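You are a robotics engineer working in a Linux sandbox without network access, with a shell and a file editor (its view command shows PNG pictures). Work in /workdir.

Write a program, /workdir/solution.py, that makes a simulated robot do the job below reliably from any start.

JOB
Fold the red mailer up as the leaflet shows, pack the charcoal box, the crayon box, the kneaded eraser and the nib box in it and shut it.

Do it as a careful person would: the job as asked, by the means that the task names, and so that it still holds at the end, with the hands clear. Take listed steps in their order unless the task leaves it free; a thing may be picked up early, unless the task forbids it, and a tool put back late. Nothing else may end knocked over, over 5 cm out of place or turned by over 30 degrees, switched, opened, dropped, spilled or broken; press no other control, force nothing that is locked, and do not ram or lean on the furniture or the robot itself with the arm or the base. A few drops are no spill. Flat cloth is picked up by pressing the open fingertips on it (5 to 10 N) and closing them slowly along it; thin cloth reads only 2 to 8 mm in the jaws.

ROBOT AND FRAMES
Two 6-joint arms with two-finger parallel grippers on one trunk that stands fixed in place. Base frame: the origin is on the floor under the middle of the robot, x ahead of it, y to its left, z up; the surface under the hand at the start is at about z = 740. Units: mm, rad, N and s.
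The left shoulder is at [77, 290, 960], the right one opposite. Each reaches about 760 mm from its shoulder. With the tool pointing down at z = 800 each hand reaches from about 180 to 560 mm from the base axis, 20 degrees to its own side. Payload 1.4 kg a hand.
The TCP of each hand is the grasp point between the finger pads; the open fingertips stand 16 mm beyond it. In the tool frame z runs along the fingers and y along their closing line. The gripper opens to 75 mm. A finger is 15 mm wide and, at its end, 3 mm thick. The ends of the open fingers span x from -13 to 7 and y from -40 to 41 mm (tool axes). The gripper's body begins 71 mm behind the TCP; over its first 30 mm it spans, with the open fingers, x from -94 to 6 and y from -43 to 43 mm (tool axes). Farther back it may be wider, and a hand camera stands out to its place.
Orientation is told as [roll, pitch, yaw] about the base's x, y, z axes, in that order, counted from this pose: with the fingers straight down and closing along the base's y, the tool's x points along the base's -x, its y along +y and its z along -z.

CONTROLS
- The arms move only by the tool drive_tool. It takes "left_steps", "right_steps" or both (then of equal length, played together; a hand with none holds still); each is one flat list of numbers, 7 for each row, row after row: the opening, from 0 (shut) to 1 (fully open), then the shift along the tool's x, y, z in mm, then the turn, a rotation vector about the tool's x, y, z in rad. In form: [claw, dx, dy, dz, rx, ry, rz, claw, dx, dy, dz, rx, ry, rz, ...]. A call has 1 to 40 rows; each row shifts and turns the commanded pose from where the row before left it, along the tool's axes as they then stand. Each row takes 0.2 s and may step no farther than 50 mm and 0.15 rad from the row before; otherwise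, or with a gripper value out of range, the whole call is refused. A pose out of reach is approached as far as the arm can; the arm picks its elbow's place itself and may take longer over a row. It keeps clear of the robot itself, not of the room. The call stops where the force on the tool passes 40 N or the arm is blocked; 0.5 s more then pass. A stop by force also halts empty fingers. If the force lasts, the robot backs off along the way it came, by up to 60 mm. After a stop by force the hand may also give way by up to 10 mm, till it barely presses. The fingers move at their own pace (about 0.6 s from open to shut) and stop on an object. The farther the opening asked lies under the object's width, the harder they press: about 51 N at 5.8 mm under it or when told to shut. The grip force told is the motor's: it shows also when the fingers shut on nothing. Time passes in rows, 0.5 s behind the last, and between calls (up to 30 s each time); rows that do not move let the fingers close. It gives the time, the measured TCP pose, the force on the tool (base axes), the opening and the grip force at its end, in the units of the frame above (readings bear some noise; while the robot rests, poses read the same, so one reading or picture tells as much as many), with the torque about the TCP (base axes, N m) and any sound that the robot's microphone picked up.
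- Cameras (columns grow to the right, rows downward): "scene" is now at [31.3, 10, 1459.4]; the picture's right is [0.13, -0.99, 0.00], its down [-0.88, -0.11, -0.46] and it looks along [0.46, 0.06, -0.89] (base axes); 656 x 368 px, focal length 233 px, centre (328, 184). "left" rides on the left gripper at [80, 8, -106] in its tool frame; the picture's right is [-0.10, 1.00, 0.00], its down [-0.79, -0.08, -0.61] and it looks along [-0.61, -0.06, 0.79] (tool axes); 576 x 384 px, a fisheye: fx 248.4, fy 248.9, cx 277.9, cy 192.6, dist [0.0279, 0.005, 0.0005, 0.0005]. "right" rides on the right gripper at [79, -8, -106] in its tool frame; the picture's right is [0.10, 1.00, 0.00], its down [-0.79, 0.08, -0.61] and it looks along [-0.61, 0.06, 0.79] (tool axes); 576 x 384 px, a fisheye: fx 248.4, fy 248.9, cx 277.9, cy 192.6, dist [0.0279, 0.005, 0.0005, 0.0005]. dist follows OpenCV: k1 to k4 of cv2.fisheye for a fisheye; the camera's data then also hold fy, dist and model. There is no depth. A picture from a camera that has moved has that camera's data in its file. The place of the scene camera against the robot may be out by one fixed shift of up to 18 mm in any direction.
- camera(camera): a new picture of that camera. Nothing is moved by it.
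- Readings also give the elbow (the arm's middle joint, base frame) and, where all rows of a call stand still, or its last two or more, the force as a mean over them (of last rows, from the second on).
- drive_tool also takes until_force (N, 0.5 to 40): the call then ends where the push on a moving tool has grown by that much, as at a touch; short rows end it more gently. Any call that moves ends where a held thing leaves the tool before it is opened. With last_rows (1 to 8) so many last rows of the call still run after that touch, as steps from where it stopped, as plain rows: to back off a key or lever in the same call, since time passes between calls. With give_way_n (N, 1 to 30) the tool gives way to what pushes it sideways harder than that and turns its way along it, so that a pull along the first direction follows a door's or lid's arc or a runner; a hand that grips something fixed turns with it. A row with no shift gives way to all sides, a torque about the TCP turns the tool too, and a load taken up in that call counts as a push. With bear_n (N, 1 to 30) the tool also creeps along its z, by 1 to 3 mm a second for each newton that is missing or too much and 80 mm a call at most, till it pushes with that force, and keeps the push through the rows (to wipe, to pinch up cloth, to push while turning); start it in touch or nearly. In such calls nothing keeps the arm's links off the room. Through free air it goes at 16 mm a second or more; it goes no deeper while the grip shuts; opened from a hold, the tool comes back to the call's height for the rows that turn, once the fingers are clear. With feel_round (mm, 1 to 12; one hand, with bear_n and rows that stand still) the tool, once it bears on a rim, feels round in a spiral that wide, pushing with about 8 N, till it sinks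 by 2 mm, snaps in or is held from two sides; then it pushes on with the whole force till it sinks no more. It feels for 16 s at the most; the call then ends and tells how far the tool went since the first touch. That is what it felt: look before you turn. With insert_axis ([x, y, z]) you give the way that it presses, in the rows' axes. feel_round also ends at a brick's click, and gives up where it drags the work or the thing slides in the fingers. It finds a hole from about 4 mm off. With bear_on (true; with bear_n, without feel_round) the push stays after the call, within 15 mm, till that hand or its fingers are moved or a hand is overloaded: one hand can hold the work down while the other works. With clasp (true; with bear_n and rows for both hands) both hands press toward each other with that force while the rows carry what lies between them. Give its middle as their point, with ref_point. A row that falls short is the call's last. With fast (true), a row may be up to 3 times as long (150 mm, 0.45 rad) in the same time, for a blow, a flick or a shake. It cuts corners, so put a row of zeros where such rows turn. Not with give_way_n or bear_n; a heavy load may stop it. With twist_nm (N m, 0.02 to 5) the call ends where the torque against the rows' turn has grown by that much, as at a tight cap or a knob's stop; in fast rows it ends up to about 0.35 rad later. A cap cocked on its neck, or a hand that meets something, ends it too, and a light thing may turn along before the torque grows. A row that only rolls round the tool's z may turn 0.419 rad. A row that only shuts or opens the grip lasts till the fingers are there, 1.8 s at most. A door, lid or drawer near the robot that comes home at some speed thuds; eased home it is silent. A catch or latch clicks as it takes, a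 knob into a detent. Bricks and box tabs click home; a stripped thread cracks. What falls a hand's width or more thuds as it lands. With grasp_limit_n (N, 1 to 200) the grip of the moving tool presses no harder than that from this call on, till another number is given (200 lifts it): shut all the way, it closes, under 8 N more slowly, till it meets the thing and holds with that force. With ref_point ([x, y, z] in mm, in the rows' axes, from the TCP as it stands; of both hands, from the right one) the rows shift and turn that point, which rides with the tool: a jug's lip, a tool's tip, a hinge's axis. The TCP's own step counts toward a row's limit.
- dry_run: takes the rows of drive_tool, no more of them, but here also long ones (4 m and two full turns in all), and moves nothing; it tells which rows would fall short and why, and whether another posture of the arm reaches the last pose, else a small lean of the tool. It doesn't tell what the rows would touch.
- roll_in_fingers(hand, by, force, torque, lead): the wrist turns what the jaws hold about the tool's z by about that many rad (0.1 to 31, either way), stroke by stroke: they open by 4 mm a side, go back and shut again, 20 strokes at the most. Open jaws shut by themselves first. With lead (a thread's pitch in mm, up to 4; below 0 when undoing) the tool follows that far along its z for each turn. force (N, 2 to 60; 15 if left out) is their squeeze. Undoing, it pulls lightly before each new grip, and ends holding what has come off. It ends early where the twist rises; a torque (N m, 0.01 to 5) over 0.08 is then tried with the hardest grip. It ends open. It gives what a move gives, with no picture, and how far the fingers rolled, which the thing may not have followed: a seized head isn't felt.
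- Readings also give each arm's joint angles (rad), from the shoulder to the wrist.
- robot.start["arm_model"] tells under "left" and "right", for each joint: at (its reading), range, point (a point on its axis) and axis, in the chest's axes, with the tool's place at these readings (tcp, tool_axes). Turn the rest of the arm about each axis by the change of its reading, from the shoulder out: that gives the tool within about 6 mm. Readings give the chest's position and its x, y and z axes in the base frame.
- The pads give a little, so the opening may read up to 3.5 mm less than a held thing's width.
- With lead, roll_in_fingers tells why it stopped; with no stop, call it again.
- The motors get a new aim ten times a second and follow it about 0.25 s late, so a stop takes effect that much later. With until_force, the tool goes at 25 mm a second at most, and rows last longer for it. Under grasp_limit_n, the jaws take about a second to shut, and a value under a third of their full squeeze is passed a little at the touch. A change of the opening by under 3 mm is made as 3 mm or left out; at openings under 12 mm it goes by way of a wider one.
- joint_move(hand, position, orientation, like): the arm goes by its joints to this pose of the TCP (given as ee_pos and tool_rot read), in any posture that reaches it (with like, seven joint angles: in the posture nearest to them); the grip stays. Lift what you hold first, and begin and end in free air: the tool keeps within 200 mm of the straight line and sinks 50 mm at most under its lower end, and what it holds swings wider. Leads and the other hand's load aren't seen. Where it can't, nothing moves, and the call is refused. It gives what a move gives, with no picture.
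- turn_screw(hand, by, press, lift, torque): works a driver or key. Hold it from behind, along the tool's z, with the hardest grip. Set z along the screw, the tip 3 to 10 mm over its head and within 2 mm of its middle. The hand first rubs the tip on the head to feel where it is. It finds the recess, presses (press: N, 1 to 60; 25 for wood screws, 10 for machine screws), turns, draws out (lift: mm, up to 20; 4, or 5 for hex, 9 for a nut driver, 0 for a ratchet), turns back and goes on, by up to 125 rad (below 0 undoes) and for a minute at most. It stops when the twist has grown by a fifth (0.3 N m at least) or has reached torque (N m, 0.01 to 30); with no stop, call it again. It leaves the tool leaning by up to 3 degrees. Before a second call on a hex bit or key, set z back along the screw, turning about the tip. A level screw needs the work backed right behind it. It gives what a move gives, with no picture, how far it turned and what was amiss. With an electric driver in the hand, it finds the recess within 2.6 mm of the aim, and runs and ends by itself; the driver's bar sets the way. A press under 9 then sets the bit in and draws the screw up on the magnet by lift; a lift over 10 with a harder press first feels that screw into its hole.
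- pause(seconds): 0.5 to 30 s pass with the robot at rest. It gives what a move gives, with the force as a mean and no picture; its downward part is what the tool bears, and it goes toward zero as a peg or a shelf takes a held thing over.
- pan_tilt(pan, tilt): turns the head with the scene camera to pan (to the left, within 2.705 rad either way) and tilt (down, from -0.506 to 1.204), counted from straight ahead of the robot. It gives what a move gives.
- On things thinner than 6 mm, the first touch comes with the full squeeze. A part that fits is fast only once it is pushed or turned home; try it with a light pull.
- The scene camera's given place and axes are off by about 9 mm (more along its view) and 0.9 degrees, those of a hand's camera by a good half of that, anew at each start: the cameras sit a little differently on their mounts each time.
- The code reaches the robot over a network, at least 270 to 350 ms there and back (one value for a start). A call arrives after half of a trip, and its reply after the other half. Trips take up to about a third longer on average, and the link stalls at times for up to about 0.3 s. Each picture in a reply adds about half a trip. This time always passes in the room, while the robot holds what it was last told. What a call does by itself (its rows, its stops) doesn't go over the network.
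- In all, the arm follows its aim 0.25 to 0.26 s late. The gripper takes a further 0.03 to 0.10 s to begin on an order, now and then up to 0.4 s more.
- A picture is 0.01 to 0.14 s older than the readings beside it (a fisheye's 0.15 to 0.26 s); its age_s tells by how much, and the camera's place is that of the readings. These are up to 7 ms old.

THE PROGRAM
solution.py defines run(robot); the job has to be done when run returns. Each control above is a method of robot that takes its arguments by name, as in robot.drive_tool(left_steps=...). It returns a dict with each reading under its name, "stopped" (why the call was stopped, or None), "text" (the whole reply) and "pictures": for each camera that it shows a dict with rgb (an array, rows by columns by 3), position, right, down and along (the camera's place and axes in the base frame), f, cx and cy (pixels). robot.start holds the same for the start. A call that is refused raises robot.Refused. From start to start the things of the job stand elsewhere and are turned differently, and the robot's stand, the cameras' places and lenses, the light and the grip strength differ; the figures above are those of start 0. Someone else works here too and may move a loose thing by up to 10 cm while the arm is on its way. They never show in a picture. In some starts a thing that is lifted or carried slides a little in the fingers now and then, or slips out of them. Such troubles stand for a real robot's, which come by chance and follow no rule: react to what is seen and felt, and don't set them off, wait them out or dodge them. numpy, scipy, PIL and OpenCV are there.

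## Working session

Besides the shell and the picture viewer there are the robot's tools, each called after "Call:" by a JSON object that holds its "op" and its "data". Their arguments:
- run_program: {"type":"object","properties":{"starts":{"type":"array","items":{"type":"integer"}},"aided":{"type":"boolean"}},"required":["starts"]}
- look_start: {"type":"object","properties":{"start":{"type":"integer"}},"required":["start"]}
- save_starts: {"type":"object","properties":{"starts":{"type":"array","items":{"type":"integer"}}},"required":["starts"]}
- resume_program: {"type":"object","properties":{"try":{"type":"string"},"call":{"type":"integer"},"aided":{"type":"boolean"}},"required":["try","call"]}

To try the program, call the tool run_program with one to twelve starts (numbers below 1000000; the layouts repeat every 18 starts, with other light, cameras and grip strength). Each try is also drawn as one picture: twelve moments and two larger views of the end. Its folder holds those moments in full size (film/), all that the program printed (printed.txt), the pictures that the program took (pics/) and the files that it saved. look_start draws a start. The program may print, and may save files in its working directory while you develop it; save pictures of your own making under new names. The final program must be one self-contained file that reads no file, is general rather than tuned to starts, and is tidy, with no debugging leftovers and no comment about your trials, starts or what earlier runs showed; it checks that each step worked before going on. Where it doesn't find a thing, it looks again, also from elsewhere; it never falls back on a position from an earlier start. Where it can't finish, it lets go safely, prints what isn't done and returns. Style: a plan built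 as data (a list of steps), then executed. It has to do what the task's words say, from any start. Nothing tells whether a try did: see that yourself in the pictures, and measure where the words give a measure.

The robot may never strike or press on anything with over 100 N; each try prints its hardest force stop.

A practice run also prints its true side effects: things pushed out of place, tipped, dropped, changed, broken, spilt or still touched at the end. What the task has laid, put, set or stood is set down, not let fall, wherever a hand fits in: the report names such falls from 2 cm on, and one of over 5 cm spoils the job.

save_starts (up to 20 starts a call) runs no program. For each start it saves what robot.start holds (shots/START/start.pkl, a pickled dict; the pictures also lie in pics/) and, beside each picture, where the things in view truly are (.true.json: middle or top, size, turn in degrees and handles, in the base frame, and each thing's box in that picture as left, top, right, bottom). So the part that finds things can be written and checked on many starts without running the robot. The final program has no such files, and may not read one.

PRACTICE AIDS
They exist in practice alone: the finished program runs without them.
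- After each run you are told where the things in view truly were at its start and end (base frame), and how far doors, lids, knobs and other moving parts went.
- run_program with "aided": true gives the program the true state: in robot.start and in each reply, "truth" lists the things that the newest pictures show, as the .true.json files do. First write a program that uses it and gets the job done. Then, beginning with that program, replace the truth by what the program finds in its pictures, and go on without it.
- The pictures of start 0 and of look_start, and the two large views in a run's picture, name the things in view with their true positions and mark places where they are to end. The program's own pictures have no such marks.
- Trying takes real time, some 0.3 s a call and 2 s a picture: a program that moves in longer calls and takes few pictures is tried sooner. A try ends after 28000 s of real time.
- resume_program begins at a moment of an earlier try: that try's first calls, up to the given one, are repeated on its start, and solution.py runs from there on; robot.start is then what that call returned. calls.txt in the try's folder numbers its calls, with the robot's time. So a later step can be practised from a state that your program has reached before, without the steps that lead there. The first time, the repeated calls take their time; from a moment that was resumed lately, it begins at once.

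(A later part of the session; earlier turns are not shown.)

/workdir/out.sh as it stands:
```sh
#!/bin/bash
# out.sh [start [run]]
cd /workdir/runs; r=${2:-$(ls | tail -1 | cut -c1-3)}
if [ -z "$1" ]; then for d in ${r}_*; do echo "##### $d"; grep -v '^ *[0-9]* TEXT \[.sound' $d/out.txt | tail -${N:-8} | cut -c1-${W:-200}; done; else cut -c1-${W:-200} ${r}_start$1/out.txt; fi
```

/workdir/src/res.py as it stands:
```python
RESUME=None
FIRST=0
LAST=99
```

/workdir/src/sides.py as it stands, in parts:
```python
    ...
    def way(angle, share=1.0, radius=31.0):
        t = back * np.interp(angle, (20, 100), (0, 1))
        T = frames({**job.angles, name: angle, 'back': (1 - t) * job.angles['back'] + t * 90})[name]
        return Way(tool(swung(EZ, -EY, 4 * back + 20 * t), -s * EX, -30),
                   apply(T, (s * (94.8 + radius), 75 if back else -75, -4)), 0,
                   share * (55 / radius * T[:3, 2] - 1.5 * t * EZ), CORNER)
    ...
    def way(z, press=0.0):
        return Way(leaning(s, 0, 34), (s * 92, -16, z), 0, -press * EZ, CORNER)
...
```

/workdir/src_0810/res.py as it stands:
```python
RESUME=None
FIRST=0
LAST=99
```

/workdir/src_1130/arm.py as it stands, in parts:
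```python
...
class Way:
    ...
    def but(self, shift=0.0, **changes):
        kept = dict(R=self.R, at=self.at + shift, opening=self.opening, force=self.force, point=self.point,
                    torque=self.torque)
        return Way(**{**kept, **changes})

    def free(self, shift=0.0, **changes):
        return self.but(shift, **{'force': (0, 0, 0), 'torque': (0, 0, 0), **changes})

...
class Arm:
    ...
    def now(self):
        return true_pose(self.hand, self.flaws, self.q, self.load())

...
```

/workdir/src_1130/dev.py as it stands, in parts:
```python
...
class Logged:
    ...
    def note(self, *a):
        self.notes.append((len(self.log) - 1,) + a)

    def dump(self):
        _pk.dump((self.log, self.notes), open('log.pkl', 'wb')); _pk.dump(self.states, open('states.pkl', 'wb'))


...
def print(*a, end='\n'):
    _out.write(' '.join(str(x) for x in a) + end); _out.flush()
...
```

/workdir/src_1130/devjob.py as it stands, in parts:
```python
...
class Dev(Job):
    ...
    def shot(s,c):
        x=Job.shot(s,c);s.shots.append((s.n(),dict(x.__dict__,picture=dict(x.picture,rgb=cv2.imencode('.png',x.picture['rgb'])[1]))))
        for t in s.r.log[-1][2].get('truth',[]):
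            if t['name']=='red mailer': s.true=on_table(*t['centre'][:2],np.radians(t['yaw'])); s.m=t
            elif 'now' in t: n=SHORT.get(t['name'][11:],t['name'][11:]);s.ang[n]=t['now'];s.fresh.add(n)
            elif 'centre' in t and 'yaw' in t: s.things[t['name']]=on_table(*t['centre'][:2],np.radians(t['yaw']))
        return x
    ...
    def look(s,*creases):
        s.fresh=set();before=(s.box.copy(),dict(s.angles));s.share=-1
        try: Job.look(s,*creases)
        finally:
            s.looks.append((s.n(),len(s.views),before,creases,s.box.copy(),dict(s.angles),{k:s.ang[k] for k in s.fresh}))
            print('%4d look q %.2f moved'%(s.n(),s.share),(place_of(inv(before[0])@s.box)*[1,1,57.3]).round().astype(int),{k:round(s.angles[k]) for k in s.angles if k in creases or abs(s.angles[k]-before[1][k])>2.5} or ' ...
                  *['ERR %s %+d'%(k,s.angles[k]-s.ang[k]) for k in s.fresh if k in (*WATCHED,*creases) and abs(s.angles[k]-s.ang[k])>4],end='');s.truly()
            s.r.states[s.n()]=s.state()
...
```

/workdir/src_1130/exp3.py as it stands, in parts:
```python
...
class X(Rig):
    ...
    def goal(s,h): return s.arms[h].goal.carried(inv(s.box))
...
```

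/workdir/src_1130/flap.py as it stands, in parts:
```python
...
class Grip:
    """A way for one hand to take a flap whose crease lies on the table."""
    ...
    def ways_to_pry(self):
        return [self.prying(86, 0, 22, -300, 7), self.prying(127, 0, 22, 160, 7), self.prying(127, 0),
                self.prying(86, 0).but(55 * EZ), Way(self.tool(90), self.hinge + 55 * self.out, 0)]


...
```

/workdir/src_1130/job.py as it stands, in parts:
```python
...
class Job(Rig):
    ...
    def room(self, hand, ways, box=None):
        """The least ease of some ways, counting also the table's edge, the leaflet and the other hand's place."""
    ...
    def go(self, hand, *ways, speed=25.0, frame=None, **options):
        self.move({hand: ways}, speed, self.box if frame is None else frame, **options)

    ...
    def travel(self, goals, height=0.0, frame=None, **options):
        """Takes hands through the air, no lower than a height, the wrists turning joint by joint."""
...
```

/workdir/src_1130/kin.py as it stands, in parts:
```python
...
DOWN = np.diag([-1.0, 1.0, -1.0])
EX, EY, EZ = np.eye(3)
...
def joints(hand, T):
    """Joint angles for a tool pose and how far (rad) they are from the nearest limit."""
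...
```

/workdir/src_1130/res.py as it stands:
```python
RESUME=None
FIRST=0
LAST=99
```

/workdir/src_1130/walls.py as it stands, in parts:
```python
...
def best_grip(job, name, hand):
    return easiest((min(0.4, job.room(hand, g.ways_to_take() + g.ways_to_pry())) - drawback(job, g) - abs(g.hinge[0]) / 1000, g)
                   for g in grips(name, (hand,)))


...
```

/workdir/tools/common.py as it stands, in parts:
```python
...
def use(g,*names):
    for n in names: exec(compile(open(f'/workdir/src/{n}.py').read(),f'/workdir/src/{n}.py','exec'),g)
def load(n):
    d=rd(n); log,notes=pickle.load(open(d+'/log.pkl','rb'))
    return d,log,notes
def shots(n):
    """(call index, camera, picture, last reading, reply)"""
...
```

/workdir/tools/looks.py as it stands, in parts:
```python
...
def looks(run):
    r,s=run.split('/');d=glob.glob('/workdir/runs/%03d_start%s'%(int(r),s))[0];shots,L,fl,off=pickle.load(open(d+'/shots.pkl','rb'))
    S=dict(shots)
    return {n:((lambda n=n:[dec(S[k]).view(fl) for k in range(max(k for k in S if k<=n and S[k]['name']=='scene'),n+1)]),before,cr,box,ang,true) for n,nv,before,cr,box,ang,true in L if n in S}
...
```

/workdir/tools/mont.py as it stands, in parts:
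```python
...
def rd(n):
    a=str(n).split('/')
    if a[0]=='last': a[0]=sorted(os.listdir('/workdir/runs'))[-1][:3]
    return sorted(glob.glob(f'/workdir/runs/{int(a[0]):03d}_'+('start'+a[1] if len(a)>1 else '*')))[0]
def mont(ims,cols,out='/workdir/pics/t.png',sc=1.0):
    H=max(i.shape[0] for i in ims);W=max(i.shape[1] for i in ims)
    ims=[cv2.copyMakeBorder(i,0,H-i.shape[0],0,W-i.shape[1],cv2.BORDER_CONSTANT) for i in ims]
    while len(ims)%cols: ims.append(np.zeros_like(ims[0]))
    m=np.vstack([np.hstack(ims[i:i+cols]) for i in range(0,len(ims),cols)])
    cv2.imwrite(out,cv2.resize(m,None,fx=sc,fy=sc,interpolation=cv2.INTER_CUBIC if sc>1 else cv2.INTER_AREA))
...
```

View /workdir/pics/t.png

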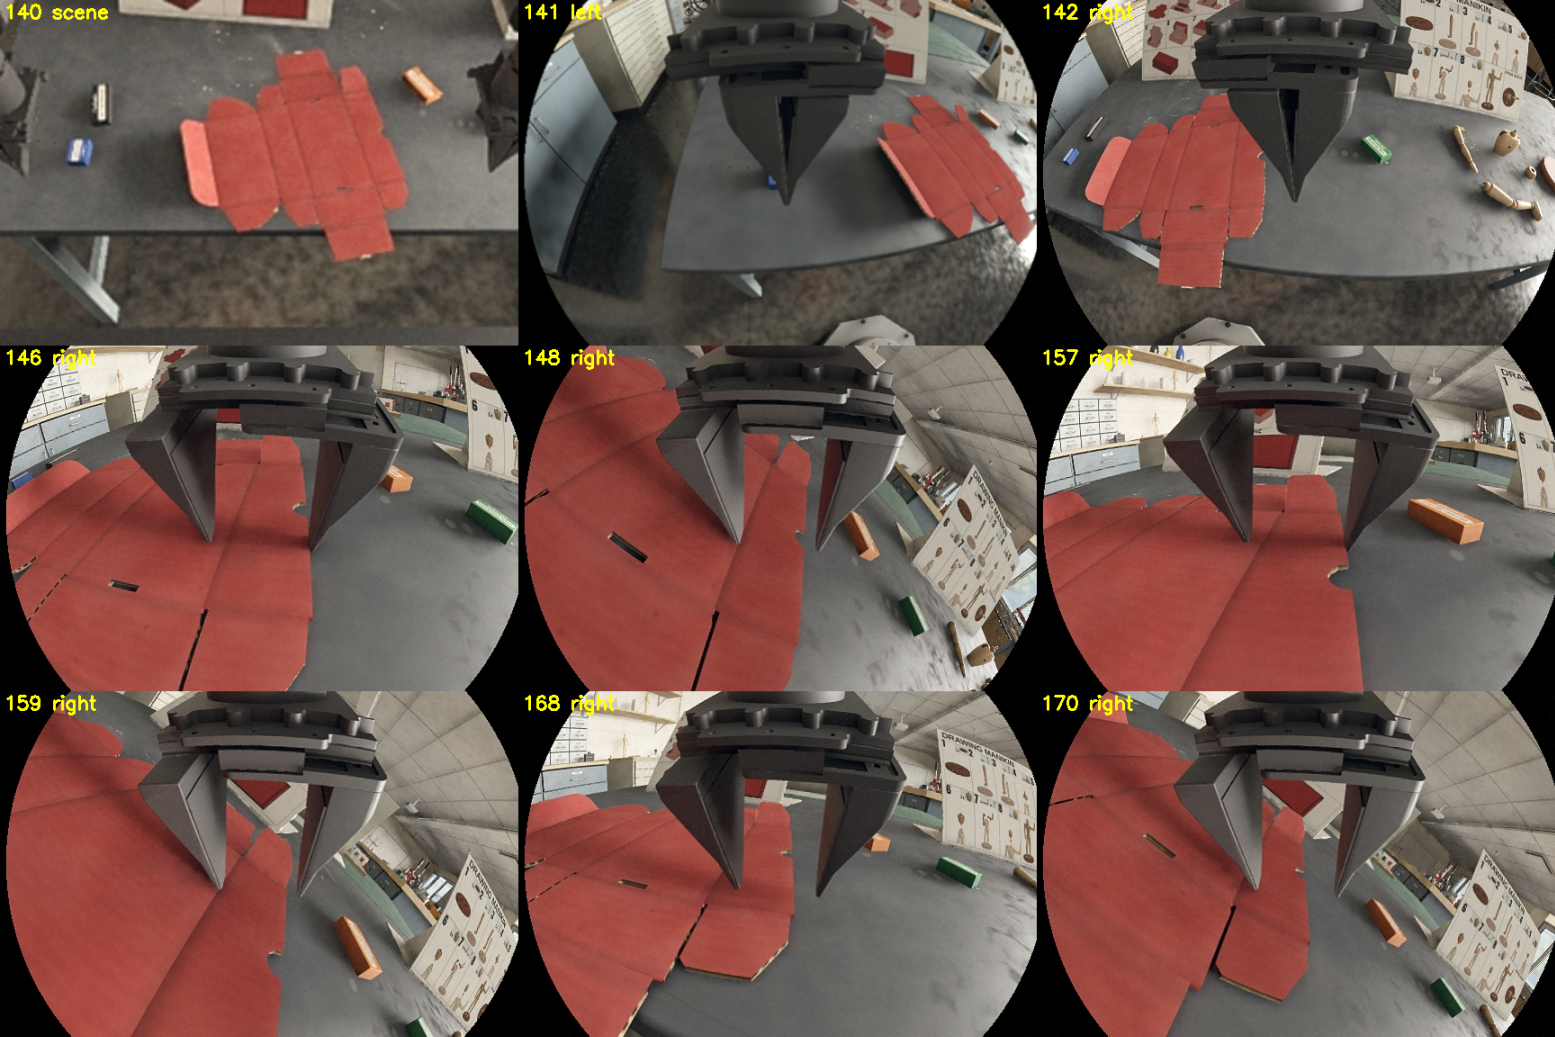

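```bash
cd /workdir && grep -h -A1 " closed " runs/08[5-7]_start*/out.txt | grep -v '^--' | paste - - | sed 's/  */ /g' | cut -c1-230
```

```text
 109 closed r off [ 4 -1 2] F [ 0 -8 -23] w 62.0 | true [0 2 0] 	 111 pry r off [5 0 1] F [ 0 -6 -22] w 51.1 | true [0 2 0] {'tuck': 47}
 131 closed l off [ 0 -1 3] F [ -1 9 -24] w 65.5 | true [ 0 -1 0] 	 133 pry l off [ 3 -3 -1] F [ 1 7 -21] w 49.1 | true [-1 4 1] {'front': 39}
 164 closed r off [0 1 2] F [ 8 0 -23] w 60.1 | true [-3 0 1] 	 166 pry r off [-2 4 0] F [ 6 0 -20] w 45.6 | true [0 0 0] {'wing L': 46}
 186 closed r off [-1 -6 5] F [ 8 1 -22] w 62.8 | true [-3 -5 0] z 21 tilt 23 {'front': 23, 'outer L': 4}	 188 pry r off [-7 -8 2] F [ 8 2 -20] w 45.6 | true [-2 -5 0] z 20 tilt 23 {'front ear L': 42}
 108 closed r off [-1 -1 0] F [ -7 0 -21] w 62.4 | true [1 1 0] 	 110 pry r off [ 3 -2 -2] F [ -7 0 -20] w 43.4 | true [-4 2 0] {'front ear R': 41}
 130 closed l off [ 2 -4 0] F [ 0 -8 -21] w 58.0 | true [0 2 0] 	 132 pry l off [ 3 1 -4] F [ -1 -8 -20] w 42.9 | true [ 1 -1 1] {'tuck': 40}
 152 closed r off [-2 1 1] F [ 0 8 -22] w 67.6 | true [ 1 -1 1] 	 154 pry r off [-2 1 -1] F [ 0 6 -21] w 49.1 | true [1 4 0] {'front': 18}
 86 closed r off [ 1 -2 0] F [ -8 0 -22] w 56.6 | true [2 0 0] 	 88 pry r off [ 9 -3 -2] F [ -7 0 -21] w 41.2 | true [2 0 0] {'wing R': 44}
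 119 closed l off [-1 0 0] F [ -1 -9 -21] w 62.3 | true [1 1 0] {'wing R': 39}	 121 pry l off [1 5 2] F [ -1 -8 -21] w 43.5 | true [ 2 -4 1] {'tuck': 41}
 152 closed r off [0 3 0] F [ 0 7 -20] w 69.2 | true [1 0 1] 	 154 pry r off [0 1 0] F [ 0 6 -22] w 56.8 | true [2 2 0] {'front': 43}
 137 closed r off [5 1 0] F [ -9 -1 -23] w 57.5 | true [3 0 1] 	 139 pry r off [ 7 3 -4] F [ -8 1 -20] w 44.5 | true [2 0 1] {'front ear R': 42}
 159 closed r off [2 0 1] F [ 8 0 -22] w 58.8 | true [-1 0 0] {'front ear R': 35}	 161 pry r off [-1 0 -3] F [ 7 1 -21] w 43.7 | true [2 0 0] {'front ear L': 40}
 192 closed r off [-1 1 -1] F [ 0 8 -21] w 63.4 | true [ 0 -1 1] 	 194 pry r off [-1 4 -4] F [ 0 6 -21] w 47.6 | true [1 2 0] {'front': 3}
 203 closed r off [0 2 1] F [ 0 8 -22] w 62.7 | true [1 0 0] 	 205 pry r off [-2 3 -3] F [ 0 6 -21] w 49.9 | true [-2 5 0] {'front': 41}
 214 closed l off [-3 2 2] F [ 1 -9 -25] w 59.3 | true [1 3 0] 	 216 pry l off [-6 7 0] F [ 0 -6 -22] w 43.7 | true [ 2 -6 0] {'tuck': 42}
 73 closed r off [3 0 2] F [ 8 0 -22] w 60.0 | true [-2 0 0] 	 75 pry r off [-3 -2 -2] F [ 7 1 -21] w 44.8 | true [-1 0 0] {'front ear L': 42}
 95 closed r off [-1 0 -2] F [ -1 8 -19] w 64.6 | true [ 0 -1 0] 	 97 pry r off [ 1 2 -2] F [ -1 7 -20] w 47.4 | true [-1 7 0] {'front': 12}
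 139 closed l off [-2 2 -1] F [ 0 -9 -23] w 56.8 | true [-1 3 0] 	 141 pry l off [-1 9 -1] F [ -1 -8 -20] w 43.4 | true [-1 2 0] {'tuck': 41}
 101 closed r off [-5 3 2] F [ -8 -1 -20] w 57.5 | true [ 2 -1 0] 	 103 pry r off [-1 4 -1] F [ -7 -1 -19] w 44.5 | true [ 1 0 -1] {'front ear R': 40}
 123 closed l off [ 3 -2 2] F [ 0 -8 -21] w 55.4 | true [ 1 -2 0] 	 125 pry l off [ 4 -2 -1] F [ -1 -7 -20] w 43.9 | true [ 2 -4 1] {'tuck': 40}
 145 closed r off [ 1 2 -1] F [ -1 8 -21] w 62.9 | true [ 0 -2 0] 	 147 pry r off [ 1 0 -4] F [ -1 7 -20] w 47.8 | true [-1 0 -1] 
 156 closed r off [2 3 1] F [ -1 8 -21] w 61.6 | true [-1 -3 0] 	 158 pry r off [-1 5 -3] F [ 0 6 -21] w 47.3 | true [-4 4 0] {'front': 4}
 167 closed r off [-23 -18 7] F [ 5 7 -30] w 48.4 | true [-1 1 0] z 3 tilt 3 	 169 pry r off [19 8 6] F [ -1 7 -21] w 48.6 | true [29 32 7] 
 178 closed r off [-27 -22 8] F [ 5 7 -30] w 48.9 | true [-1 5 -1] z 3 tilt 3 	 180 pry r off [ 7 -8 6] F [ -1 8 -22] w 48.9 | true [13 13 1] 
```

```bash
cd /workdir && cat src/exp4.py x.sh tools/res.py build.sh; ls runs | tail -8; ls runs/087_start9
```

```text
def run(robot):
    robot=Logged(robot);job=Dev(robot)
    job.look();g=best_carry(job)[0];h,way,wide,shut=g.hand,g.prying,g.length+22,g.length-2
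    try:
      for sq,push,stops in ((16,3.5,(98,104,110)),(16,3.5,(94,98,102,106,110)),(26,6,(110,)),(26,6,(110,))):
            job.travel({h:[way(86.5,wide).but(50*EZ),way(86.5,wide).but(10*EZ)]},50)
            job.go(h,way(86.5,wide).but(-3*EZ),way(86.5,wide,22,-300),speed=3)
            job.go(h,*[way(86.5,shut,22,-300,push)]*2,grasp_limit_n=sq)
            for a0,a1 in zip((86,)+stops,stops):
                job.go(h,*[way(a,shut,22,min(160,12*(a-90)),push) for a in range(a0+2,a1+1,2)],speed=3)
                z=job.box[:3,:3].T@job.arms[h].now()[:3,2]
                job.note('%d %.1f gf %s'%(a1,np.degrees(np.arctan2(-z[2],-z@g.out)),robot.log[-1][2][h+'_grasp_force']),h)
            if job.ang[g.name]>15: break
            last=job.goal(h).but(opening=70);job.go(h,last,last.free(),last.free(10*EZ),last.free(50*EZ),speed=10,grasp_limit_n=200)
            job.shot(h);job.box=job.off@job.true
    finally: _pk.dump((job.shots,job.looks,job.flaws,job.off),open('shots.pkl','wb'))
#!/bin/bash
# x.sh EXP [run call]
cd /workdir; python tools/res.py $2 $3; ./build.sh kin.py cam.py model.py calib.py shape.py eyes.py track.py spot.py arm.py flap.py job.py survey.py walls.py sides.py lid.py items.py plan.py dev.py res.py devjob.py $1.py
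import sys,pickle;sys.path.insert(0,'/workdir/tools')
from mont import rd
import os
st=None;n=0
if len(sys.argv)>2:
    n=int(sys.argv[2]);f=rd(sys.argv[1])+'/states.pkl'
    if os.path.exists(f): S=pickle.load(open(f,'rb'));st=S[max(k for k in S if k<=n)]
open('/workdir/src/res.py','w').write('RESUME=%r\nFIRST=%d\nLAST=%s\n'%(st,n,os.environ.get('LAST','99')))
#!/bin/bash
cd /workdir/src; cat "$@" > ../solution.py
085_start16
086_start9
087_start13
087_start16
087_start3
087_start4
087_start8
087_start9
calls.txt
film
film.png
log.pkl
out.txt
pics
printed.txt
shots.pkl
solution.py
states.pkl
```

```bash
cd /workdir && cat > src/exp4.py <<'E'
def run(robot):
    robot=Logged(robot);job=Dev(robot)
    job.look();g=best_grip(job,'front','right');h,way,wide,shut=g.hand,g.prying,g.length+22,g.length-3
    print(g.hinge,g.lean,g.camera)
    try:
      for sq,push,tq,stops in ((19,7,160,(92,98,104,108,108)),(19,7,160,(108,108)),(26,8,160,(108,108)),(13,7,160,(108,108)),(33,9,160,(108,108))):
            job.travel({h:[way(86.5,wide).but(50*EZ),way(86.5,wide).but(10*EZ)]},50)
            job.go(h,way(86.5,wide).but(-3*EZ),way(86.5,wide,22,-300),speed=3)
            job.go(h,*[way(86.5,shut,22,-300,push)]*2,grasp_limit_n=sq)
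            def tell(a):
                z=job.box[:3,:3].T@job.arms[h].now()[:3,2]
                job.note('sq%d %d %.1f gf %s'%(sq,a,np.degrees(np.arctan2(-z[2],-z@g.out)),robot.log[-1][2][h+'_grasp_force']),h);print('      front',job.ang['front'])
            if len(stops)>2: tell(86)
            for a0,a1 in zip((86,)+stops,stops):
                job.go(h,*[way(a,shut,22,min(tq,12*(a-90)),push) for a in range(min(a1,a0+2),a1+1,2)],speed=3)
                tell(a1)
            last=job.goal(h).but(opening=70);job.go(h,last,last.free(),last.free(10*EZ),last.free(50*EZ),speed=10,grasp_limit_n=200)
            job.shot(h);job.box=job.off@job.true;print('rest',job.ang['front'])
    finally: robot.dump();_pk.dump((job.shots,job.looks,job.flaws,job.off),open('shots.pkl','wb'))
E
./x.sh exp4 87/9 142
```

```text
(no output)
```

Call:
{"op": "resume_program", "data": {"try": "087_start9", "call": 142, "aided": true}}

```text
start 9: the program crashed; ended at 428 s after 31 calls; force stops 1, the hardest at 40 N; side effects: kit box front is still touched; picture: runs/088_start9/film.png
truly, at the start (base frame, mm): red mailer middle [460.0, 33.0, 741.0], turned -61.0 degrees; charcoal box middle [580.0, 281.0, 748.0], turned 8.0 degrees; red mailer inside top [463.0, 35.0, 743.0], turned -61.0 degrees; crayon box middle [564.0, -234.0, 748.0], turned 174.0 degrees; kneaded eraser middle [702.0, 268.0, 748.0], turned -73.0 degrees; nib box middle [554.0, -408.0, 748.0], turned -143.0 degrees; red mailer left inner wall middle [371.0, 194.0, 741.0], turned to -0.0 degrees (shut 90.0, open 0.0); red mailer left wall top middle [385.0, 168.0, 741.0], turned to -0.0 degrees (shut 90.0, open 0.0); red mailer left outer wall middle [399.0, 142.0, 741.0], turned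 to -0.0 degrees (shut 90.0, open 0.0); red mailer left front ear middle [336.0, 98.0, 741.0], turned to -0.0 degrees (shut 90.0, open 0.0); red mailer right front ear middle [450.0, -107.0, 741.0], turned to -0.0 degrees (shut 90.0, open 0.0); red mailer left back ear middle [470.0, 173.0, 741.0], turned to 0.0 degrees (shut 90.0, open 0.0); red mailer front wall middle [392.0, -5.0, 741.0], turned to 0.0 degrees (shut 90.0, open 0.0); red mailer right outer wall middle [520.0, -76.0, 741.0], turned to -0.0 degrees (shut 90.0, open 0.0); red mailer right wall top middle [535.0, -103.0, 741.0], turned to -0.0 degrees (shut 90.0, open 0.0); red mailer left lid wing middle [544.0, 201.0, 741.0], turned to 0.0 degrees (shut 90.0, open 0.0)
truly, at the end (base frame, mm): red mailer middle [500.0, -108.0, 742.0], turned 10.0 degrees; charcoal box middle [580.0, 281.0, 748.0], turned 8.0 degrees; red mailer inside top [499.0, -104.0, 743.0], turned 10.0 degrees; crayon box middle [623.0, -294.0, 748.0], turned -150.0 degrees; kneaded eraser middle [479.0, 304.0, 748.0], turned 179.0 degrees; nib box middle [554.0, -408.0, 748.0], turned -143.0 degrees; red mailer front wall middle [513.0, -185.0, 742.0], turned to 0.7 degrees (shut 90.0, open 0.0); red mailer left front ear middle [397.0, -204.0, 742.0], turned to 0.3 degrees (shut 90.0, open 0.0); red mailer left outer wall middle [377.0, -130.0, 742.0], turned to 0.4 degrees (shut 90.0, open 0.0); red mailer left wall top middle [347.0, -135.0, 742.0], turned to -0.0 degrees (shut 90.0, open 0.0); red mailer right front ear middle [624.0, -164.0, 755.0], turned to 35.5 degrees (shut 90.0, open 0.0); red mailer left inner wall middle [319.0, -140.0, 742.0], turned to -0.0 degrees (shut 90.0, open 0.0); red mailer back wall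 middle [486.0, -31.0, 742.0], turned to -0.0 degrees (shut 90.0, open 0.0); red mailer left back ear middle [371.0, -53.0, 742.0], turned to 0.5 degrees (shut 90.0, open 0.0); red mailer right outer wall middle [623.0, -87.0, 742.0], turned to 0.3 degrees (shut 90.0, open 0.0); red mailer right wall top middle [652.0, -82.0, 742.0], turned to 0.0 degrees (shut 90.0, open 0.0)
truly, parts that move: red mailer left inner wall turns from 90 (shut) to 0 (open) degrees: -0 at the start, -0 to -0 on the way, -0 at the end; red mailer left wall top turns from 90 (shut) to 0 (open) degrees: -0 at the start, -0 to -0 on the way, -0 at the end; red mailer left outer wall turns from 90 (shut) to 0 (open) degrees: -0 at the start, -0 to 0.5 on the way, 0.4 at the end; red mailer left front ear turns from 90 (shut) to 0 (open) degrees: -0 at the start, -0 to 0.3 on the way, 0.3 at the end; red mailer right front ear turns from 90 (shut) to 0 (open) degrees: -0 at the start, -0 to 67.9 on the way, 35.5 at the end; red mailer left back ear turns from 90 (shut) to 0 (open) degrees: 0 at the start, 0 to 0.6 on the way, 0.5 at the end; red mailer front wall turns from 90 (shut) to 0 (open) degrees: 0 at the start, -1 to 5.6 on the way, 0.7 at the end; red mailer right outer wall turns from 90 (shut) to 0 (open) degrees: -0 at the start, -0 to 0.3 on the way, 0.3 at the end
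Traceback (most recent call last):
  File "solution.py", line 1963, in run
    job.go(h,*[way(86.5,shut,22,-300,push)]*2,grasp_limit_n=sq)
    ~~~~~~^^^^^^^^^^^^^^^^^^^^^^^^^^^^^^^^^^^^^^^^^^^^^^^^^^^^^
  File "solution.py", line 949, in go
    self.move({hand: ways}, speed, self.box if frame is None else frame, **options)
    ~~~~~~~~~^^^^^^^^^^^^^^^^^^^^^^^^^^^^^^^^^^^^^^^^^^^^^^^^^^^^^^^^^^^^^^^^^^^^^^
  File "solution.py", line 1914, in move
    try: Job.move(s,*a,**k)
         ~~~~~~~~^^^^^^^^^^
  File "solution.py", line 738, in move
    rows = rows[self.play(rows[:40], options):]
                ~~~~~~~~~^^^^^^^^^^^^^^^^^^^^
  File "solution.py", line 756, in play
    raise Trouble('a move was cut short: ' + (why or 'out of reach'))
<run_path>.Trouble: a move was cut short: stopped in row 8 (right hand): the force on the tool passed its limit at 40 N (the readings are from after the stop); the commanded pose is now the measured one
```

```bash
cd /workdir && N=70 ./out.sh
```

```text
##### 088_start9
 145 look q 0.91 moved [0 0 0]  | true [ 0 -2 -1]  
[-44.  -51.6   1.5] 18 [-1. -0. -0.]
 148 sq19 86 87.3 gf 12.1 r off [ 1  2 -1] F [ -1   8 -20] w 62.4 | true [ 0 -3  0]  
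      front 0.0
 150 sq19 92 92.1 gf 14.0 r off [3 0 0] F [  0   7 -21] w 56.9 | true [ 0 -3  0]  {'front': 6}
      front 5.6
 152 sq19 98 98.3 gf 0.0 r off [ 1  1 -2] F [  0   6 -21] w 48.9 | true [-1  1 -1]  {'front': 0}
      front 0.0
 154 sq19 104 104.0 gf 0.1 r off [ 2  1 -1] F [  0   6 -21] w 48.6 | true [-1  1 -1]  
      front 0.0
 156 sq19 108 108.1 gf 0.1 r off [ 2  1 -3] F [ -1   6 -20] w 48.6 | true [-1  1 -1]  
      front 0.0
 158 sq19 108 108.1 gf 0.1 r off [ 2  1 -3] F [ -1   6 -20] w 48.6 | true [-1  1 -1]  
      front 0.0
rest 0.1
 165 sq19 108 108.4 gf 0.1 r off [ 3  0 -1] F [  0   7 -21] w 48.9 | true [ 0 -1  0]  
      front 0.9
 167 sq19 108 108.5 gf 0.0 r off [ 3  0 -2] F [  0   7 -20] w 48.9 | true [ 0 -1  0]  
      front 0.9
rest 0.9
 173 TEXT ['stopped in row 8 (right hand): the force on the tool passed its limit at 40']
```

```bash
cd /workdir && cat > tools/zoom.py <<'E'
# zoom.py run/start cols x0 y0 x1 y1 scale calls...
import sys;sys.path.insert(0,'/workdir/tools')
from common import *
sh=pickle.load(open(rd(sys.argv[1])+'/shots.pkl','rb'))[0];ims=[]
x0,y0,x1,y1=map(int,sys.argv[3:7]);sc=float(sys.argv[7])
for a in sys.argv[8:]:
    if '/' in a: sh=pickle.load(open(rd(a)+'/shots.pkl','rb'))[0];continue
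    for n,s in sh:
        if n==int(a):
            im=cv2.imdecode(s['picture']['rgb'],1)[:,:,::-1]
            if s['name']!='scene': im=im[::-1,::-1]
            im=cv2.resize(im[y0:y1,x0:x1].copy(),None,fx=sc,fy=sc,interpolation=cv2.INTER_CUBIC)
            cv2.putText(im,'%d %s'%(n,s['name']),(4,20),0,0.7,(0,255,255),2);ims.append(im)
mont(ims,int(sys.argv[2]),sc=1.0);print(len(ims))
E
python tools/zoom.py 88/9 2 215 170 385 260 4 149 151 153 155; python - <<'E'
import pickle
log=pickle.load(open('/workdir/runs/088_start9/log.pkl','rb'))[0]
for i,(n,k,r) in enumerate(log):
    if n=='drive_tool': print(142+i,len(k.get('right_steps',[]))//7,r['time_s'],r['right_force'],r['right_grip_width'],r['right_grasp_force'],r['stopped'])
E
```

```text
4
146 14 379.3 [-1.4, -0.1, 1.0] 74.1 0.2 None
147 12 382.6 [1.5, 3.1, 24.2] 73.8 0.1 None
148 7 384.9 [4.3, -4.9, 22.6] 62.4 12.1 None
150 3 387.0 [2.9, -7.8, 20.1] 56.9 14.0 None
152 3 389.0 [1.7, -7.0, 19.7] 48.9 0.0 None
154 3 391.0 [1.7, -5.9, 18.9] 48.6 0.1 None
156 2 392.8 [1.1, -6.9, 20.7] 48.6 0.1 None
158 1 394.4 [1.6, -5.9, 20.5] 48.6 0.1 None
160 18 399.6 [-0.1, -0.8, -1.5] 69.7 0.0 None
162 8 402.8 [-0.3, -0.5, 2.4] 73.6 0.1 None
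163 12 406.1 [0.9, 4.4, 22.1] 73.3 0.1 None
164 7 408.5 [1.6, -6.3, 22.0] 59.3 13.3 None
165 11 411.6 [2.4, -7.1, 20.2] 48.9 0.1 None
167 1 413.2 [0.7, -6.8, 19.7] 48.9 0.0 None
169 18 418.5 [-0.1, 0.4, -1.7] 69.9 0.1 None
171 8 421.5 [-0.8, 0.7, 1.7] 74.1 0.0 None
172 12 424.8 [1.8, 3.9, 21.9] 73.6 0.1 None
173 8 427.5 [-1.2, -0.7, 5.3] 49.9 2.9 stopped in row 8 (right hand): the force on the tool passed its limit at 40 N (the readings are from after the stop); the commanded pose is now the measured one
```

View /workdir/pics/t.png

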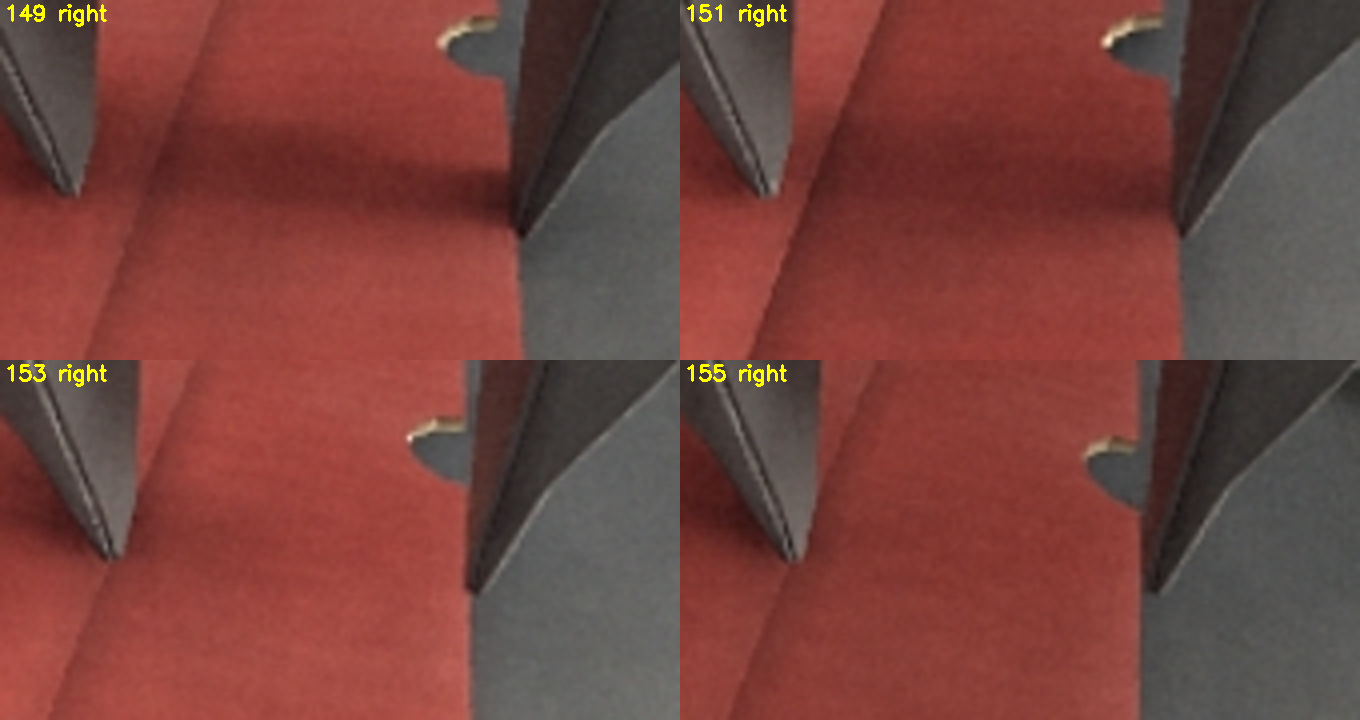

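```bash
cd /workdir && cat > src/exp4.py <<'E'
def run(robot):
    robot=Logged(robot);job=Dev(robot)
    job.look();h='right'
    try:
      for x,lean,sq,push,tq in ((-44,18,10,7,160),(-44,0,19,7,160),(-44,0,10,7,160),(-44,32,19,7,160),(36,0,19,7,160),(36,18,19,7,160),(36,18,10,7,160),(36,32,19,7,160),(-44,18,19,7,0),(-44,8,14,7,160),(-44,18,19,7,160)):
        g=Grip(h,'front',(x,-51.6),52.1,1,lean);way,wide,shut=g.prying,g.length+22,g.length-3
        if job.room(h,g.ways_to_pry())<0: print('no room',x,lean);continue
        try:
            job.travel({h:[way(86.5,wide).but(30*EZ),way(86.5,wide).but(10*EZ)]},30)
            job.go(h,way(86.5,wide).but(-3*EZ),way(86.5,wide,22,-300),speed=3)
            job.go(h,*[way(86.5,shut,22,-300,push)]*2,grasp_limit_n=sq);w=job.arms[h].width;gf=robot.log[-1][2][h+'_grasp_force']
            job.go(h,*[way(a,shut,22,min(tq,12*(a-90)),push) for a in range(88,105,2)],speed=3)
            z=job.box[:3,:3].T@job.arms[h].now()[:3,2]
            job.note('x%d lean%d sq%d tq%d w0 %s gf0 %s gf %s'%(x,lean,sq,tq,w,gf,robot.log[-1][2][h+'_grasp_force']),h);print('      front',job.ang['front'])
        except Trouble as e: print(e)
        last=job.goal(h).but(opening=70);job.go(h,last,last.free(),last.free(10*EZ),last.free(30*EZ),speed=10,grasp_limit_n=200)
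        job.shot(h);job.box=job.off@job.true
    finally: robot.dump();_pk.dump((job.shots,job.looks,job.flaws,job.off),open('shots.pkl','wb'))
E
./x.sh exp4 87/9 142
```

```text
(no output)
```

Call:
{"op": "resume_program", "data": {"try": "087_start9", "call": 142, "aided": true}}

```text
start 9: the program ran to its end; ended at 540 s after 73 calls; force stops 0; side effects: none; picture: runs/089_start9/film.png
truly, at the start (base frame, mm): red mailer middle [460.0, 33.0, 741.0], turned -61.0 degrees; charcoal box middle [580.0, 281.0, 748.0], turned 8.0 degrees; red mailer inside top [463.0, 35.0, 743.0], turned -61.0 degrees; crayon box middle [564.0, -234.0, 748.0], turned 174.0 degrees; kneaded eraser middle [702.0, 268.0, 748.0], turned -73.0 degrees; nib box middle [554.0, -408.0, 748.0], turned -143.0 degrees; red mailer left inner wall middle [371.0, 194.0, 741.0], turned to -0.0 degrees (shut 90.0, open 0.0); red mailer left wall top middle [385.0, 168.0, 741.0], turned to -0.0 degrees (shut 90.0, open 0.0); red mailer left outer wall middle [399.0, 142.0, 741.0], turned to -0.0 degrees (shut 90.0, open 0.0); red mailer left front ear middle [336.0, 98.0, 741.0], turned to -0.0 degrees (shut 90.0, open 0.0); red mailer right front ear middle [450.0, -107.0, 741.0], turned to -0.0 degrees (shut 90.0, open 0.0); red mailer left back ear middle [470.0, 173.0, 741.0], turned to 0.0 degrees (shut 90.0, open 0.0); red mailer front wall middle [392.0, -5.0, 741.0], turned to 0.0 degrees (shut 90.0, open 0.0); red mailer right outer wall middle [520.0, -76.0, 741.0], turned to -0.0 degrees (shut 90.0, open 0.0); red mailer right wall top middle [535.0, -103.0, 741.0], turned to -0.0 degrees (shut 90.0, open 0.0); red mailer left lid wing middle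 [544.0, 201.0, 741.0], turned to 0.0 degrees (shut 90.0, open 0.0)
truly, at the end (base frame, mm): red mailer middle [498.0, -104.0, 742.0], turned 12.0 degrees; charcoal box middle [580.0, 281.0, 748.0], turned 8.0 degrees; red mailer inside top [497.0, -100.0, 743.0], turned 12.0 degrees; crayon box middle [623.0, -294.0, 748.0], turned -150.0 degrees; kneaded eraser middle [479.0, 304.0, 748.0], turned 179.0 degrees; nib box middle [554.0, -408.0, 748.0], turned -143.0 degrees; red mailer front wall middle [514.0, -180.0, 746.0], turned to 9.6 degrees (shut 90.0, open 0.0); red mailer left front ear middle [399.0, -204.0, 746.0], turned to 0.3 degrees (shut 90.0, open 0.0); red mailer left outer wall middle [376.0, -131.0, 742.0], turned to 0.1 degrees (shut 90.0, open 0.0); red mailer left wall top middle [346.0, -137.0, 742.0], turned to -0.0 degrees (shut 90.0, open 0.0); red mailer right front ear middle [624.0, -152.0, 758.0], turned to 35.5 degrees (shut 90.0, open 0.0); red mailer left inner wall middle [318.0, -143.0, 742.0], turned to -0.0 degrees (shut 90.0, open 0.0); red mailer back wall middle [481.0, -28.0, 742.0], turned to 0.0 degrees (shut 90.0, open 0.0); red mailer left back ear middle [367.0, -54.0, 742.0], turned to 0.5 degrees (shut 90.0, open 0.0); red mailer right outer wall middle [620.0, -77.0, 742.0], turned to 0.2 degrees (shut 90.0, open 0.0); red mailer right wall top middle [649.0, -71.0, 742.0], turned to 0.0 degrees (shut 90.0, open 0.0)
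truly, parts that move: red mailer left inner wall turns from 90 (shut) to 0 (open) degrees: -0 at the start, -0 to -0 on the way, -0 at the end; red mailer left wall top turns from 90 (shut) to 0 (open) degrees: -0 at the start, -0 to -0 on the way, -0 at the end; red mailer left outer wall turns from 90 (shut) to 0 (open) degrees: -0 at the start, -0 to 0.5 on the way, 0.1 at the end; red mailer left front ear turns from 90 (shut) to 0 (open) degrees: -0 at the start, -0 to 0.3 on the way, 0.3 at the end; red mailer right front ear turns from 90 (shut) to 0 (open) degrees: -0 at the start, -0 to 35.8 on the way, 35.5 at the end; red mailer left back ear turns from 90 (shut) to 0 (open) degrees: 0 at the start, 0 to 0.6 on the way, 0.5 at the end; red mailer front wall turns from 90 (shut) to 0 (open) degrees: 0 at the start, -0.3 to 27 on the way, 9.6 at the end; red mailer right outer wall turns from 90 (shut) to 0 (open) degrees: -0 at the start, -0 to 0.3 on the way, 0.2 at the end
```

```bash
cd /workdir && N=70 ./out.sh
```

```text
##### 089_start9
 145 look q 0.91 moved [0 0 0]  | true [ 0 -2 -1]  
 149 x-44 lean18 sq10 tq160 w0 69.7 gf0 7.1 gf 0.0 r off [ 2 14 -1] F [  0   5 -21] w 49.1 | true [ 0 -3  0]  
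      front 0.1
 156 x-44 lean0 sq19 tq160 w0 66.0 gf0 16.3 gf 16.5 r off [-2  4  0] F [  0   6 -22] w 65.0 | true [ 0 -2  0]  {'front': 20}
      front 19.7
 163 x-44 lean0 sq10 tq160 w0 65.8 gf0 9.5 gf 0.0 r off [-1 10 -2] F [  0   5 -21] w 48.6 | true [0 0 0]  {'front': 4}
      front 4.5
 170 x-44 lean32 sq19 tq160 w0 61.6 gf0 12.1 gf 10.7 r off [1 3 0] F [  0   6 -21] w 51.2 | true [-1  0  0]  {'front': 19}
      front 19.2
no room 36 0
 177 x36 lean18 sq19 tq160 w0 59.5 gf0 14.3 gf 0.0 r off [ 3  4 -1] F [  0   6 -21] w 48.4 | true [-2  5  0]  {'front': 4}
      front 4.3
 184 x36 lean18 sq10 tq160 w0 65.8 gf0 8.8 gf 8.4 r off [3 5 1] F [  0   6 -22] w 62.7 | true [ 0 -2  0]  {'front': 23}
      front 22.8
 191 x36 lean32 sq19 tq160 w0 59.8 gf0 10.9 gf 10.1 r off [ 2  3 -2] F [  0   6 -21] w 51.2 | true [-1  0  0]  
      front 22.1
 198 x-44 lean18 sq19 tq0 w0 57.2 gf0 11.4 gf 7.9 r off [ 5  2 -1] F [  0   7 -20] w 50.7 | true [0 1 0]  
      front 22.8
 205 x-44 lean8 sq14 tq160 w0 64.2 gf0 11.1 gf 11.6 r off [3 4 1] F [  0   6 -22] w 62.7 | true [ 0 -2  1]  {'front': 27}
      front 27.0
 212 x-44 lean18 sq19 tq160 w0 59.5 gf0 11.8 gf 10.3 r off [ 5 -1 -1] F [ -1   7 -21] w 51.5 | true [ 0 -2  1]  
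      front 26.8
```

```bash
cd /workdir && python - <<'E'
import sys;sys.path.insert(0,'tools')
from common import *
log=pickle.load(open('/workdir/runs/087_start9/log.pkl','rb'))[0]
np.set_printoptions(suppress=True,precision=2,linewidth=200)
for i in list(range(143,148))+list(range(159,172)):
    n,k,r=log[i]
    if n=='drive_tool':
        st=np.array(k.get('right_steps',[0]*7)).reshape(-1,7)
        print(i,len(st),r['time_s'],r['right_ee_pos'],r['right_tool_rot'],r['right_force'],r['right_grip_width'],r['right_joint angles'],r['stopped'])
print(np.array(log[166][1]['right_steps']).reshape(-1,7));print(np.array(log[167][1]['right_steps']).reshape(-1,7))
print(log[167][2]['text'][:300])
E
```

```text
143 14 378.6 [472.9, -189.7, 771.5] [0.07, -0.4, 0.211] [-2.0, -0.5, 2.0] 74.1 [0.236, 0.649, 0.0, 1.854, 0.237, 1.51, 0.023] None
144 12 381.9 [465.4, -193.1, 756.4] [0.033, -0.372, 0.237] [0.9, 2.5, 24.1] 73.8 [0.244, 0.679, 0.0, 1.868, 0.223, 1.541, 0.007] None
145 7 384.2 [465.3, -189.8, 756.9] [0.05, -0.377, 0.234] [4.4, -5.5, 21.9] 62.9 [0.246, 0.677, 0.0, 1.869, 0.216, 1.524, 0.01] None
147 19 389.5 [462.4, -167.6, 767.7] [-0.635, -0.304, 0.412] [1.8, -7.5, 20.7] 47.8 [0.55, 0.833, 0.0, 1.648, 0.461, 2.241, 0.169] None
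160 19 422.1 [562.6, -176.9, 954.3] [-0.511, -0.93, 0.452] [3.5, 2.0, 0.7] 69.7 [0.386, 0.384, 0.0, 1.772, 0.033, 2.028, -0.044] None
161 13 425.6 [346.3, -282.0, 973.3] [-0.071, -0.433, -0.035] [2.1, 0.0, 0.3] 0.0 [0.119, -0.164, 0.0, 2.016, 0.871, 1.705, 0.14] None
165 14 431.8 [505.5, -188.8, 870.0] [-0.141, -0.969, 0.254] [-0.5, 1.5, 1.7] 74.1 [0.309, 0.312, 0.0, 2.236, -0.37, 1.758, 0.031] None
166 12 435.1 [434.9, -223.7, 773.3] [-0.171, -0.59, 0.204] [0.1, 0.8, 4.8] 74.4 [0.286, 0.456, 0.0, 2.276, -0.168, 1.787, 0.07] None
167 7 437.6 [433.5, -205.4, 769.3] [-0.077, -0.588, 0.192] [-2.9, -2.9, 7.3] 48.4 [0.295, 0.469, 0.0, 2.271, -0.176, 1.705, 0.087] None
169 19 442.9 [463.4, -154.6, 779.6] [-0.721, -0.541, 0.578] [-2.2, -1.2, 2.7] 48.6 [0.607, 0.691, 0.0, 1.972, -0.038, 2.307, 0.035] None
171 19 448.3 [485.5, -181.5, 923.9] [-0.501, -0.927, 0.443] [4.4, 2.5, -0.9] 69.7 [0.457, 0.185, 0.0, 2.157, -0.124, 2.082, 0.009] None
[[ 0.99  1.59 -0.17  2.05  0.    0.    0.  ]
 [ 0.99  1.59 -0.17  2.05  0.    0.    0.  ]
 [ 0.99  1.59 -0.17  2.05  0.    0.    0.  ]
 [ 0.99  1.59 -0.17  2.05  0.    0.    0.  ]
 [ 0.99  1.59 -0.17  2.05  0.    0.    0.  ]
 [ 0.99 22.77 -3.85 -0.55  0.02  0.07 -0.  ]
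 [ 0.99 21.13 -3.63  0.03  0.02  0.07 -0.01]
 [ 0.99 20.15 -2.6   0.36  0.01  0.07 -0.  ]
 [ 0.99 20.75 -2.49  0.62  0.01  0.06 -0.  ]
 [ 0.99 18.64 -2.3   0.89  0.01  0.06 -0.01]
 [ 0.99 18.32 -2.2   1.07  0.01  0.06 -0.01]
 [ 0.99 19.1  -2.12  2.55  0.01  0.06 -0.01]]
[[ 0.65 -0.75  6.51 -0.13 -0.03 -0.    0.  ]
 [ 0.65 -0.67  6.92 -0.11 -0.03 -0.    0.  ]
 [ 0.65 -0.61  6.84 -0.07 -0.03 -0.    0.  ]
 [ 0.65 -0.59  5.99  0.01 -0.02 -0.    0.  ]
 [ 0.65 -0.52  6.05  0.03 -0.02 -0.    0.  ]
 [ 0.65 -0.45  5.92  0.07 -0.02 -0.   -0.  ]
 [ 0.65 -0.    0.    0.    0.   -0.   -0.  ]]
time_s: 437.6
left_ee_pos: [351.4, 304.7, 915.5]
left_tool_rot: [0.026, -0.026, -0.026]
left_force: [0.3, 0.6, -0.6]
left_moment: [-0.01, -0.03, -0.04]
left_grip_width: 0.0
left_grasp_force: 43.6
left_joint angles: [0.002, 0.244, 0.0, 1.805, 1.066, 1.595, -0.024]
left_elbow: [143.7, 300.0, 1216.0]
r
```

```bash
cd /workdir && python - <<'E'
import sys;sys.path.insert(0,'tools')
from common import *
log=pickle.load(open('/workdir/runs/087_start9/log.pkl','rb'))[0]
np.set_printoptions(suppress=True,precision=2,linewidth=200)
S=pickle.load(open('/workdir/runs/087_start9/states.pkl','rb'))
for i in list(range(147,162)):
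    n,k,r=log[i]
    if n=='drive_tool':
        st=np.array(k.get('right_steps',[0]*7)).reshape(-1,7)
        c=pickle.loads(S[i])['arms']['right']['command']
        print(i,len(st),r['time_s'],r['right_ee_pos'],r['right_tool_rot'],r['right_force'],r['stopped'],'cmd',c[:3,3],Rot.from_matrix(c[:3,:3]@DOWN).as_euler('xyz'),joints('right',c),[l for l in r['text'].split('\n') if not l.startswith(('left','right','chest','head','time'))])
E
cat tools/common.py
```

```text
import sys,glob,pickle,json,os
import numpy as np,cv2
np.set_printoptions(precision=2,suppress=True,linewidth=200)
sys.path.insert(0,'/workdir/tools')
from mont import mont,rd
def use(g,*names):
    for n in names: exec(compile(open(f'/workdir/src/{n}.py').read(),f'/workdir/src/{n}.py','exec'),g)
def load(n):
    d=rd(n); log,notes=pickle.load(open(d+'/log.pkl','rb'))
    return d,log,notes
def shots(n):
    """(call index, camera, picture, last reading, reply)"""
    d,log,notes=load(n); out=[]; last=None
    fs=sorted(glob.glob(d+'/pics/*.png'),key=lambda f:int(os.path.basename(f).split('_')[0]))
    calls=[(i,c) for i,(name,kw,r) in enumerate(log) if i>0 for c in r['pictures']]
    off=int(os.path.basename(fs[-1]).split('_')[0])-calls[-1][0] if calls else 0
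    for i,(name,kw,r) in enumerate(log):
        if 'left_ee_pos' in r: last=r
        for c,p in r['pictures'].items():
            p=dict(p); 
            if i==0: f=f'{d}/pics/000_{c}.png'
            else: f=fs[len(fs)-len(calls)+calls.index((i,c))]
            if not os.path.exists(f): continue
            p['rgb']=cv2.imread(f)[:,:,::-1].copy(); p['file']=os.path.basename(f)
            out.append((i,c,p,last,r))
    return outTraceback (most recent call last):
  File "<stdin>", line 11, in <module>
NameError: name 'Rot' is not defined
```

```bash
cd /workdir && cat > /tmp/a.py <<'E'
import sys;sys.path.insert(0,'tools')
from common import *
use(globals(),'kin','cam','model','calib','shape','arm','flap')
log=pickle.load(open('/workdir/runs/087_start9/log.pkl','rb'))[0]
S=pickle.load(open('/workdir/runs/087_start9/states.pkl','rb'))
for i in list(range(147,162)):
    n,k,r=log[i]
    if n=='drive_tool':
        st=np.array(k.get('right_steps',[0]*7)).reshape(-1,7)
        c=pickle.loads(S[i])['arms']['right']['command']
        print(i,len(st),r['time_s'],r['right_ee_pos'],r['right_tool_rot'],r['right_force'],r['stopped'],'cmd',c[:3,3],Rot.from_matrix(c[:3,:3]@DOWN).as_euler('xyz'),joints('right',c),[l for l in r['text'].split('\n') if not l.startswith(('left','right','chest','head','time'))])
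E
python /tmp/a.py
```

```text
147 19 389.5 [462.4, -167.6, 767.7] [-0.635, -0.304, 0.412] [1.8, -7.5, 20.7] None cmd [ 411.14 -131.29  701.06] [-0.38 -0.19  0.36] (array([0.59, 0.94, 1.68, 0.44, 1.98, 0.25]), np.float64(0.6011226890525242)) []
149 19 395.0 [470.3, -186.7, 828.5] [-0.185, -0.384, 0.285] [2.4, 0.6, -0.7] None cmd [ 469.49 -190.18  833.77] [-0.17 -0.38  0.28] (array([0.33, 0.53, 1.76, 0.48, 1.76, 0.05]), np.float64(0.6706621562431516)) []
150 14 398.7 [354.0, -298.0, 915.1] [0.007, -0.077, 0.031] [2.7, 1.0, 0.8] None cmd [ 353.5  -298.92  917.78] [ 0.01 -0.07  0.03] (array([-0.  ,  0.21,  1.83,  1.03,  1.55, -0.03]), np.float64(0.5024819834823502)) []
154 14 405.2 [544.7, -175.2, 776.6] [0.068, -0.648, 0.194] [-1.4, -0.4, 1.9] None cmd [ 540.3  -172.72  769.64] [ 0.07 -0.63  0.2 ] (array([ 0.24,  0.75,  1.77, -0.01,  1.53,  0.03]), np.float64(0.6824936519398648)) []
155 12 408.5 [536.2, -177.2, 758.2] [0.03, -0.615, 0.22] [1.8, 1.9, 20.6] None cmd [ 411.51 -217.38  670.83] [-0.02 -0.14  0.24] (array([0.24, 0.91, 1.87, 0.23, 1.59, 0.  ]), np.float64(0.7689532402706831)) []
156 7 410.8 [535.8, -172.2, 758.3] [0.05, -0.614, 0.216] [4.2, -5.9, 22.1] None cmd [ 403.17 -174.5   673.05] [ 0.14 -0.15  0.24] (array([0.29, 0.91, 1.87, 0.22, 1.44, 0.05]), np.float64(0.7669528196716715)) []
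158 19 416.1 [530.2, -149.0, 770.2] [-0.704, -0.469, 0.586] [2.1, -5.7, 20.3] None cmd [ 446.93 -133.44  678.93] [-0.42 -0.22  0.58] (array([ 0.57,  1.01,  1.65,  0.25,  1.99, -0.01]), np.float64(0.5778732941673081)) []
160 19 422.1 [562.6, -176.9, 954.3] [-0.511, -0.93, 0.452] [3.5, 2.0, 0.7] None cmd [ 542.57 -173.59  839.16] [-0.2  -0.63  0.32] (array([0.32, 0.61, 1.69, 0.21, 1.78, 0.01]), np.float64(0.606637885088162)) []
161 13 425.6 [346.3, -282.0, 973.3] [-0.071, -0.433, -0.035] [2.1, 0.0, 0.3] None cmd [ 353.5  -298.92  917.78] [ 0.01 -0.07  0.03] (array([-0.  ,  0.21,  1.83,  1.03,  1.55, -0.03]), np.float64(0.5024819834823506)) []
```

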